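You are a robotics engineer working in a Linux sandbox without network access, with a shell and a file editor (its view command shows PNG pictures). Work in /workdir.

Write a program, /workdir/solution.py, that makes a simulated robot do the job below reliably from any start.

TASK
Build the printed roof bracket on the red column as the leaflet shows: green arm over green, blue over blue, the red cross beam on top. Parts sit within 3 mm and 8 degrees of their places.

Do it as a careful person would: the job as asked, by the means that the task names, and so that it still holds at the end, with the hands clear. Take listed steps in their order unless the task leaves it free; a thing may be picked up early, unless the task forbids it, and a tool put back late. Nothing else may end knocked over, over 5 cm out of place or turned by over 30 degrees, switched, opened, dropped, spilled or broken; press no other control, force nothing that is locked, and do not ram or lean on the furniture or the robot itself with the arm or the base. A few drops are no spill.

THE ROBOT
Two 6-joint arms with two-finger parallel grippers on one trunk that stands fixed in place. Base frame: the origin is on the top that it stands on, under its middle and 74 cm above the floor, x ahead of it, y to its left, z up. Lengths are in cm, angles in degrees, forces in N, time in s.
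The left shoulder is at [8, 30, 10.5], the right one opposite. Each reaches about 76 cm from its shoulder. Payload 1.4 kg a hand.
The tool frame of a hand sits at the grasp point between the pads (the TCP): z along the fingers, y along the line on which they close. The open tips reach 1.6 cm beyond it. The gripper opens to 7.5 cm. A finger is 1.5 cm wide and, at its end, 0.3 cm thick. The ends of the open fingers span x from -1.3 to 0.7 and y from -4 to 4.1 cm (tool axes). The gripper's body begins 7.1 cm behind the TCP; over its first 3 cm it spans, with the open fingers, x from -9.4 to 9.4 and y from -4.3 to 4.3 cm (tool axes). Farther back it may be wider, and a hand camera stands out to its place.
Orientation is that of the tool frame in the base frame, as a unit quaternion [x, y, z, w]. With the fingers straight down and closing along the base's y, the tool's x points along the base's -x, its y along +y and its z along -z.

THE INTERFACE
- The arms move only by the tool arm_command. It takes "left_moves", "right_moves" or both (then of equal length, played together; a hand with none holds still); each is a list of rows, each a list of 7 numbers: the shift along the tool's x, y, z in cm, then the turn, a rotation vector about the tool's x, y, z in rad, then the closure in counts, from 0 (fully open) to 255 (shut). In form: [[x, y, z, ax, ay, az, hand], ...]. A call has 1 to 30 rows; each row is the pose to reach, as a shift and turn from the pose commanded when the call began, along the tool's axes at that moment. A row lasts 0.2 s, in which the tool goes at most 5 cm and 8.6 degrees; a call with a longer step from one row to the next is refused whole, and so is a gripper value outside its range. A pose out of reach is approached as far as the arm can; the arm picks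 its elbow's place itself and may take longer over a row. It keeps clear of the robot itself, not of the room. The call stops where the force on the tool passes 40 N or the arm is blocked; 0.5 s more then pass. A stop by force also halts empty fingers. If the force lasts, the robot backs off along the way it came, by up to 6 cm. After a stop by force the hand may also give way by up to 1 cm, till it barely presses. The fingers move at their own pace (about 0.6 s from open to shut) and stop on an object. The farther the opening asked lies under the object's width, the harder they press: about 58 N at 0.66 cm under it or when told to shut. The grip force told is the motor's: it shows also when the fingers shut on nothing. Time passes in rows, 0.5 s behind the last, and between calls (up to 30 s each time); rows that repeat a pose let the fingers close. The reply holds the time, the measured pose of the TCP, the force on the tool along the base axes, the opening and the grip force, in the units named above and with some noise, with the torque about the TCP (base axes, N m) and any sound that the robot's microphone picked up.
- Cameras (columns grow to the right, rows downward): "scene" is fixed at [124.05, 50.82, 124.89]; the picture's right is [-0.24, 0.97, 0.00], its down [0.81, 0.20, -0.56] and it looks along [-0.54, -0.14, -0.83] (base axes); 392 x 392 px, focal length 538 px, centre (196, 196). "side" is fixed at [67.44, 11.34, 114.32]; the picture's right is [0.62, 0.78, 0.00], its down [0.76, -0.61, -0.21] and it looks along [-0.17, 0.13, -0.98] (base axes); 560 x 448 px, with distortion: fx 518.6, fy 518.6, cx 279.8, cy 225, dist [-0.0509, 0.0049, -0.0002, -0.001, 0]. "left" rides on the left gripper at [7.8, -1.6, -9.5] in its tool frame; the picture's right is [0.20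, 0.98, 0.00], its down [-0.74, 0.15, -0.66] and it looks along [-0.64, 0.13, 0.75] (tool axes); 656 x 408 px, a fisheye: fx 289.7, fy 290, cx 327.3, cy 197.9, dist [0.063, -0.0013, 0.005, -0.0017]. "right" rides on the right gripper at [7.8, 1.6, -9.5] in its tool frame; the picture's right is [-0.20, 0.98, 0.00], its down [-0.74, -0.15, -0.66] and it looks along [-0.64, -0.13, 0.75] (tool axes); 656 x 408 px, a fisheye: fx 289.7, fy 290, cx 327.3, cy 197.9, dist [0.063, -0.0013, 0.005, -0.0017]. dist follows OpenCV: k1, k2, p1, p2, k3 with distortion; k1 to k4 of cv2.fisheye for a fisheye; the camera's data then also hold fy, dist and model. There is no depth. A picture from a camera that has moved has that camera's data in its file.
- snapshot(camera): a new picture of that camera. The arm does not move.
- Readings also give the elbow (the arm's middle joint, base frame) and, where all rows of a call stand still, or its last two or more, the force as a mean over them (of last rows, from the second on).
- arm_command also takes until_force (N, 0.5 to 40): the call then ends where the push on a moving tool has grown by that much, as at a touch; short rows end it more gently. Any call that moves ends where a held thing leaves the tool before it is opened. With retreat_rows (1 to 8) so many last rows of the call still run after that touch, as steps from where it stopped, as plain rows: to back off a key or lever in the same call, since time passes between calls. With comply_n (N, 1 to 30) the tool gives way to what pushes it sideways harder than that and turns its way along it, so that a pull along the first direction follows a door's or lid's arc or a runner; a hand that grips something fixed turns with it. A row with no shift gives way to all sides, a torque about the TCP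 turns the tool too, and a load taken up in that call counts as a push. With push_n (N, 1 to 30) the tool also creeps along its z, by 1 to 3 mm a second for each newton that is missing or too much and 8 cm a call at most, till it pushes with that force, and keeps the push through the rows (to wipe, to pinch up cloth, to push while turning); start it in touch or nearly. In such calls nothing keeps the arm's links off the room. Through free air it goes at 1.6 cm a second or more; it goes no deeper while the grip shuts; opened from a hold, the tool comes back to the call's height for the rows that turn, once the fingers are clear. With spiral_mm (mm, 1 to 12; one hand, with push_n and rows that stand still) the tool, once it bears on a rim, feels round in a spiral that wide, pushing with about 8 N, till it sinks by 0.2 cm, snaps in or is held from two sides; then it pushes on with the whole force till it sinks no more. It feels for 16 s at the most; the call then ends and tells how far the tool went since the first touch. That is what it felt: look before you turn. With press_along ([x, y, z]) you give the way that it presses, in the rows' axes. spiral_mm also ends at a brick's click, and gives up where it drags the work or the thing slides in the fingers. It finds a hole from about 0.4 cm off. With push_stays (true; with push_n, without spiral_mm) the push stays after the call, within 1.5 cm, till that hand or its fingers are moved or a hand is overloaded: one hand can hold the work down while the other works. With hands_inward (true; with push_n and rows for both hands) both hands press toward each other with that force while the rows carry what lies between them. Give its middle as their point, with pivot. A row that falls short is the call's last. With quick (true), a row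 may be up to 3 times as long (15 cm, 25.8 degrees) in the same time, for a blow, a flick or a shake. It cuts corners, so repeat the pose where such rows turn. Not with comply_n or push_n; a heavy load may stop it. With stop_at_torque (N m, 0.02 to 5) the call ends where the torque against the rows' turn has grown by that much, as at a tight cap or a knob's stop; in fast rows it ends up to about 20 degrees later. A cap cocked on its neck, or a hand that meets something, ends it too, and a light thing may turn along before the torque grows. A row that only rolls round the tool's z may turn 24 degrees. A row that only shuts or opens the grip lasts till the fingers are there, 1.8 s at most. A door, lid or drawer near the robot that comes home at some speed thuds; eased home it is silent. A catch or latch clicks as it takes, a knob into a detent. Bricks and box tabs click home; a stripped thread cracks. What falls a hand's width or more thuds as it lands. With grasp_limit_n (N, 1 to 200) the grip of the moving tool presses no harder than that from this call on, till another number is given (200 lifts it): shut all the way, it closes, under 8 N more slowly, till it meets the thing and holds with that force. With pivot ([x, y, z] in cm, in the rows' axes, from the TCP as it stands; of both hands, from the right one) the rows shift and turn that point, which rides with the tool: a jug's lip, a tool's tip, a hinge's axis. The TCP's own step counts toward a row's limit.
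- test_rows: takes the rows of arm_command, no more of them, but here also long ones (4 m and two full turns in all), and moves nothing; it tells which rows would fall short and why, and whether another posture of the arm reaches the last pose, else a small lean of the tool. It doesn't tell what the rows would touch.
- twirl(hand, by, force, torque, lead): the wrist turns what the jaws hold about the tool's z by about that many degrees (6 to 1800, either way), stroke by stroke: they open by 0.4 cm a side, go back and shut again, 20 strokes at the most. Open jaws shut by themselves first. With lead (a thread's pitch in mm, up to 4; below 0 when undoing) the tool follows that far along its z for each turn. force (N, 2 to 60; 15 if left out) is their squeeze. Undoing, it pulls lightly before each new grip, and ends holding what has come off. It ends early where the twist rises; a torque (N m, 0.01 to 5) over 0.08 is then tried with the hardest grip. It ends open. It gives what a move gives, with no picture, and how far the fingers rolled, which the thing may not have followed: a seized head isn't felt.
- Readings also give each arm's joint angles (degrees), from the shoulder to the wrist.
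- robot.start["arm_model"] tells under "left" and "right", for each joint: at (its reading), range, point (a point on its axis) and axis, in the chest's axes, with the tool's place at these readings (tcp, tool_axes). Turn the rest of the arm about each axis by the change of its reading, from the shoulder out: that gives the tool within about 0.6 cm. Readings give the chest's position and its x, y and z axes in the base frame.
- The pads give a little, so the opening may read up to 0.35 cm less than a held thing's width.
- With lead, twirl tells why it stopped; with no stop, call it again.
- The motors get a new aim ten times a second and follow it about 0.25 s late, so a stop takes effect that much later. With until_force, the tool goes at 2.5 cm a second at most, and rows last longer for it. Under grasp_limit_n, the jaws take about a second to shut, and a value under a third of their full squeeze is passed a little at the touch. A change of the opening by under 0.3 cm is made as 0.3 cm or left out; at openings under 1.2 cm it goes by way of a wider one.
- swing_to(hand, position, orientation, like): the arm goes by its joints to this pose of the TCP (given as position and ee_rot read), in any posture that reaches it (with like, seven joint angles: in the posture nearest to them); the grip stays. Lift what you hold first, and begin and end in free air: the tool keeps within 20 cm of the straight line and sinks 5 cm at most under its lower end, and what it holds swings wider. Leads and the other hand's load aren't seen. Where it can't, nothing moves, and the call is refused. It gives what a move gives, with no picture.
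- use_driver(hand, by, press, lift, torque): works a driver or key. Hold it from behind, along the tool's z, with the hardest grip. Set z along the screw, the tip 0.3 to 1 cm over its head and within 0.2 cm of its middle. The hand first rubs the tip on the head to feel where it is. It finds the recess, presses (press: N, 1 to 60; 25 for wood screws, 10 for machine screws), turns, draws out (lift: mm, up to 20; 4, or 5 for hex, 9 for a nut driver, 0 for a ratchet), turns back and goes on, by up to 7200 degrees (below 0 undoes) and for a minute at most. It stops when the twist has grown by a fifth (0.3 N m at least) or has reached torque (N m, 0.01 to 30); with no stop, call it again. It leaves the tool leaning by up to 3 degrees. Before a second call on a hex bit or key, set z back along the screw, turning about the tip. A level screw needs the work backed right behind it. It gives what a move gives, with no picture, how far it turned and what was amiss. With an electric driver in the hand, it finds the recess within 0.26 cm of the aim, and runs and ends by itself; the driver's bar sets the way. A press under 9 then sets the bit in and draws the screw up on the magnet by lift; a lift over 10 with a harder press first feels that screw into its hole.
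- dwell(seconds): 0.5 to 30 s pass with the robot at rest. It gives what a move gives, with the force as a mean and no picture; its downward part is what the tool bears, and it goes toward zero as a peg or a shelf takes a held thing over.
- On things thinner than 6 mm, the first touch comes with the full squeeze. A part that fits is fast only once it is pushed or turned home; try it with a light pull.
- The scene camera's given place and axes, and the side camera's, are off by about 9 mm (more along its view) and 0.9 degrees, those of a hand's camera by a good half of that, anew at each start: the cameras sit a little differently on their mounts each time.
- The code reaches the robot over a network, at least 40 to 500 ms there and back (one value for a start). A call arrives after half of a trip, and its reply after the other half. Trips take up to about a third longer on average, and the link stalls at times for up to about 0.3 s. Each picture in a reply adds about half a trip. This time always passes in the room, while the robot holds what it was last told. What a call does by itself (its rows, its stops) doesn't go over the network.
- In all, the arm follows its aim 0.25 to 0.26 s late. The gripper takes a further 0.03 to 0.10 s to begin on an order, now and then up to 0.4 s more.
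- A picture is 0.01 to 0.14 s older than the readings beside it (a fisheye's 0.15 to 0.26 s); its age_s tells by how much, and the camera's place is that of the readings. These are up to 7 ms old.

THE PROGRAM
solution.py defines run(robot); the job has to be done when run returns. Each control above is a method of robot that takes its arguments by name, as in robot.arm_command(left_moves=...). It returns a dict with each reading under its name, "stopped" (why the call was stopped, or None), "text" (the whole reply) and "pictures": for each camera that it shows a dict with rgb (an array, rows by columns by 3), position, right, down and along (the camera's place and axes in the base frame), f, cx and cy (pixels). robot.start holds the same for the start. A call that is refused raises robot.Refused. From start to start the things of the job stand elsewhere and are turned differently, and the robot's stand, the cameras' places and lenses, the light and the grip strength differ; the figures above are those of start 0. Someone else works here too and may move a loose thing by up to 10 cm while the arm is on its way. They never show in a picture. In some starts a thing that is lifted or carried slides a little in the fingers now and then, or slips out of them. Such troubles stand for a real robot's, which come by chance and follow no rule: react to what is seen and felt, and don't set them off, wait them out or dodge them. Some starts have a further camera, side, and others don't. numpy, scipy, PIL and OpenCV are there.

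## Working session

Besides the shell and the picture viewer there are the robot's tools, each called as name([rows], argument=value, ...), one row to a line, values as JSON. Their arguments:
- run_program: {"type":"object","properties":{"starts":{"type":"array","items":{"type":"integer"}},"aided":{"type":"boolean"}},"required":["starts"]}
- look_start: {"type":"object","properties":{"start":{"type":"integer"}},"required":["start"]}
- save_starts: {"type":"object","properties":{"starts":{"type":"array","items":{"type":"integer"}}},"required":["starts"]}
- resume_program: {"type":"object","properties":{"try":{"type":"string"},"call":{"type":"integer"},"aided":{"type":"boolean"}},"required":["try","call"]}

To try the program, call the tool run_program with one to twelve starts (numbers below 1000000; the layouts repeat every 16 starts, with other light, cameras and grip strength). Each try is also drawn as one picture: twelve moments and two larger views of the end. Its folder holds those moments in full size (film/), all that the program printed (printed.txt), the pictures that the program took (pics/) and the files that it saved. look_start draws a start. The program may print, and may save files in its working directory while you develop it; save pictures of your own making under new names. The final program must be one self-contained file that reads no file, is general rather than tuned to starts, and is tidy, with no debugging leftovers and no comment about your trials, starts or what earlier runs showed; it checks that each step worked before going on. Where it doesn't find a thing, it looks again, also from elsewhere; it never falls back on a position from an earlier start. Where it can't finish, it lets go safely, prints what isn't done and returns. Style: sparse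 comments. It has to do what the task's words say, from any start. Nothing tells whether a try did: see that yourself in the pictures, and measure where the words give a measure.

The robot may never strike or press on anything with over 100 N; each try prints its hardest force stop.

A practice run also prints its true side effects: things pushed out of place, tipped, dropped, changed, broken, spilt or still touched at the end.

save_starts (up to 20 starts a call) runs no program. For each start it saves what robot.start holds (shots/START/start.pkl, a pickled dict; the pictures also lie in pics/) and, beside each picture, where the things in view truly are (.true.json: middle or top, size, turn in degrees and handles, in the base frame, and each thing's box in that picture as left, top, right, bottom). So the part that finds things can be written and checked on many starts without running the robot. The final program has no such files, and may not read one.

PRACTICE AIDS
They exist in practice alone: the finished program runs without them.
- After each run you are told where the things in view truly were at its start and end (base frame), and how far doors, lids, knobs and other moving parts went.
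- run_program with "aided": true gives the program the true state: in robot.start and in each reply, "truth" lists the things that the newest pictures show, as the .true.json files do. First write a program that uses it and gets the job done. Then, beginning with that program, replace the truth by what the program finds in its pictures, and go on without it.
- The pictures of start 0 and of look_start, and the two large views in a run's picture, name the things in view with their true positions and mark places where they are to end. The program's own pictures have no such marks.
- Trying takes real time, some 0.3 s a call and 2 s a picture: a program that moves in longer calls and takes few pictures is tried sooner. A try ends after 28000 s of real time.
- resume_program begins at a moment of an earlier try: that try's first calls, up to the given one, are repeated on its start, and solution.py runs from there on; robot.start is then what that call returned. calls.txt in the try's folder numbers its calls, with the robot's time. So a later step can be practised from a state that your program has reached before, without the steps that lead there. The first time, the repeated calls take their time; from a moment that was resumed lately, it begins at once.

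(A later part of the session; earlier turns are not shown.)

```bash
cd /workdir; cat > /tmp/e037.py <<'EOF'
D={
9008:"45.7 35.3 4.1 47;45.7 35.3 8.7 -133;45.6 35.3 10.6 -133;45.6 35.3 10.6 137;49.1 32.0 12.5 -43;51.6 41.7 16.0 47;48.9 38.8 12.5 47;42.1 38.5 12.5 -43;45.6 35.3 14.1 47;45.6 35.3 14.1 -43;52.0 29.3 16.0 -43;42.3 31.8 12.5 -133;39.1 41.3 16.0 137;39.6 28.8 16.0 47;45.6 35.3 17.2 137",
9009:"44.8 28.0 4.1 48;44.8 28.0 8.7 -132;44.8 28.0 10.6 -132;44.8 28.0 10.6 -42;41.5 24.5 12.5 48;48.3 24.8 12.5 138;38.2 34.0 16.0 138;41.2 31.3 12.5 138;44.8 28.1 14.1 48;44.7 28.1 14.1 -42;51.2 22.2 16.0 138;38.9 21.6 16.0 48;50.7 34.7 16.0 48;48.0 31.6 12.5 -132;44.8 28.1 17.2 48",
9010:"45.7 33.9 4.1 45;45.7 33.9 8.7 -137;45.8 33.9 10.6 44;45.7 33.9 10.6 -46;51.9 27.5 16.0 -45;49.1 30.4 12.5 -45;42.3 30.6 12.5 44;42.4 37.3 12.5 134;45.7 33.9 14.1 -136;45.8 33.8 14.1 -46;39.4 27.7 16.0 45;39.6 40.1 16.0 -45;52.0 40.1 16.0 -135;49.2 37.2 12.5 44;45.7 33.9 17.2 135",
9011:"32.6 -34.5 4.1 -47;32.6 -34.5 8.7 -47;32.6 -34.6 10.6 -137;32.7 -34.6 10.6 -47;29.4 -31.1 12.5 133;35.9 -38.1 12.4 133;29.1 -37.9 12.5 -137;39.1 -28.5 16.0 -137;32.7 -34.6 14.1 43;32.7 -34.6 14.1 -47;26.2 -40.6 16.0 43;26.7 -28.2 16.0 133;38.7 -41.0 16.0 133;36.1 -31.3 12.5 -137;32.6 -34.6 17.2 -47"}
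N=['column base','cap block','short green arm','short blue arm']+['bearing block']*4+['long green arm','long blue arm']+['bearing block']*4+['cross beam']
for k,v in D.items():
    print(k,':','; '.join('%s middle [%s], turned %s'%(n,', '.join(p.split()[:3]),p.split()[3]) for n,p in zip(N,v.split(';'))))
EOF
python /tmp/e037.py > w/ends037.txt; python w/ends.py w/ends037.txt; cmp solution.py runs/037_start9011/solution.py && echo same
for k in "slipped out" "does not go in"; do echo "$k:"; grep -c "$k" runs/03[67]_*/printed.txt | grep -v ":0"; done
```

```text
9008  14 parts 8 slots; worst 1.6 mm (block7), 0 deg green vs base 0
9009  14 parts 8 slots; worst 1.7 mm (block6), 0 deg green vs base 0
9010  14 parts 8 slots; worst 1.8 mm (block7), 2 deg green vs base 0
9011  14 parts 8 slots; worst 1.7 mm (block7), 0 deg green vs base 90
same
slipped out:
runs/036_start9016/printed.txt:1
runs/036_start9017/printed.txt:2
runs/037_start9008/printed.txt:3
does not go in:
runs/036_start9013/printed.txt:1
runs/036_start9017/printed.txt:2
runs/036_start9020/printed.txt:1
runs/036_start9023/printed.txt:3
runs/037_start9010/printed.txt:2
```

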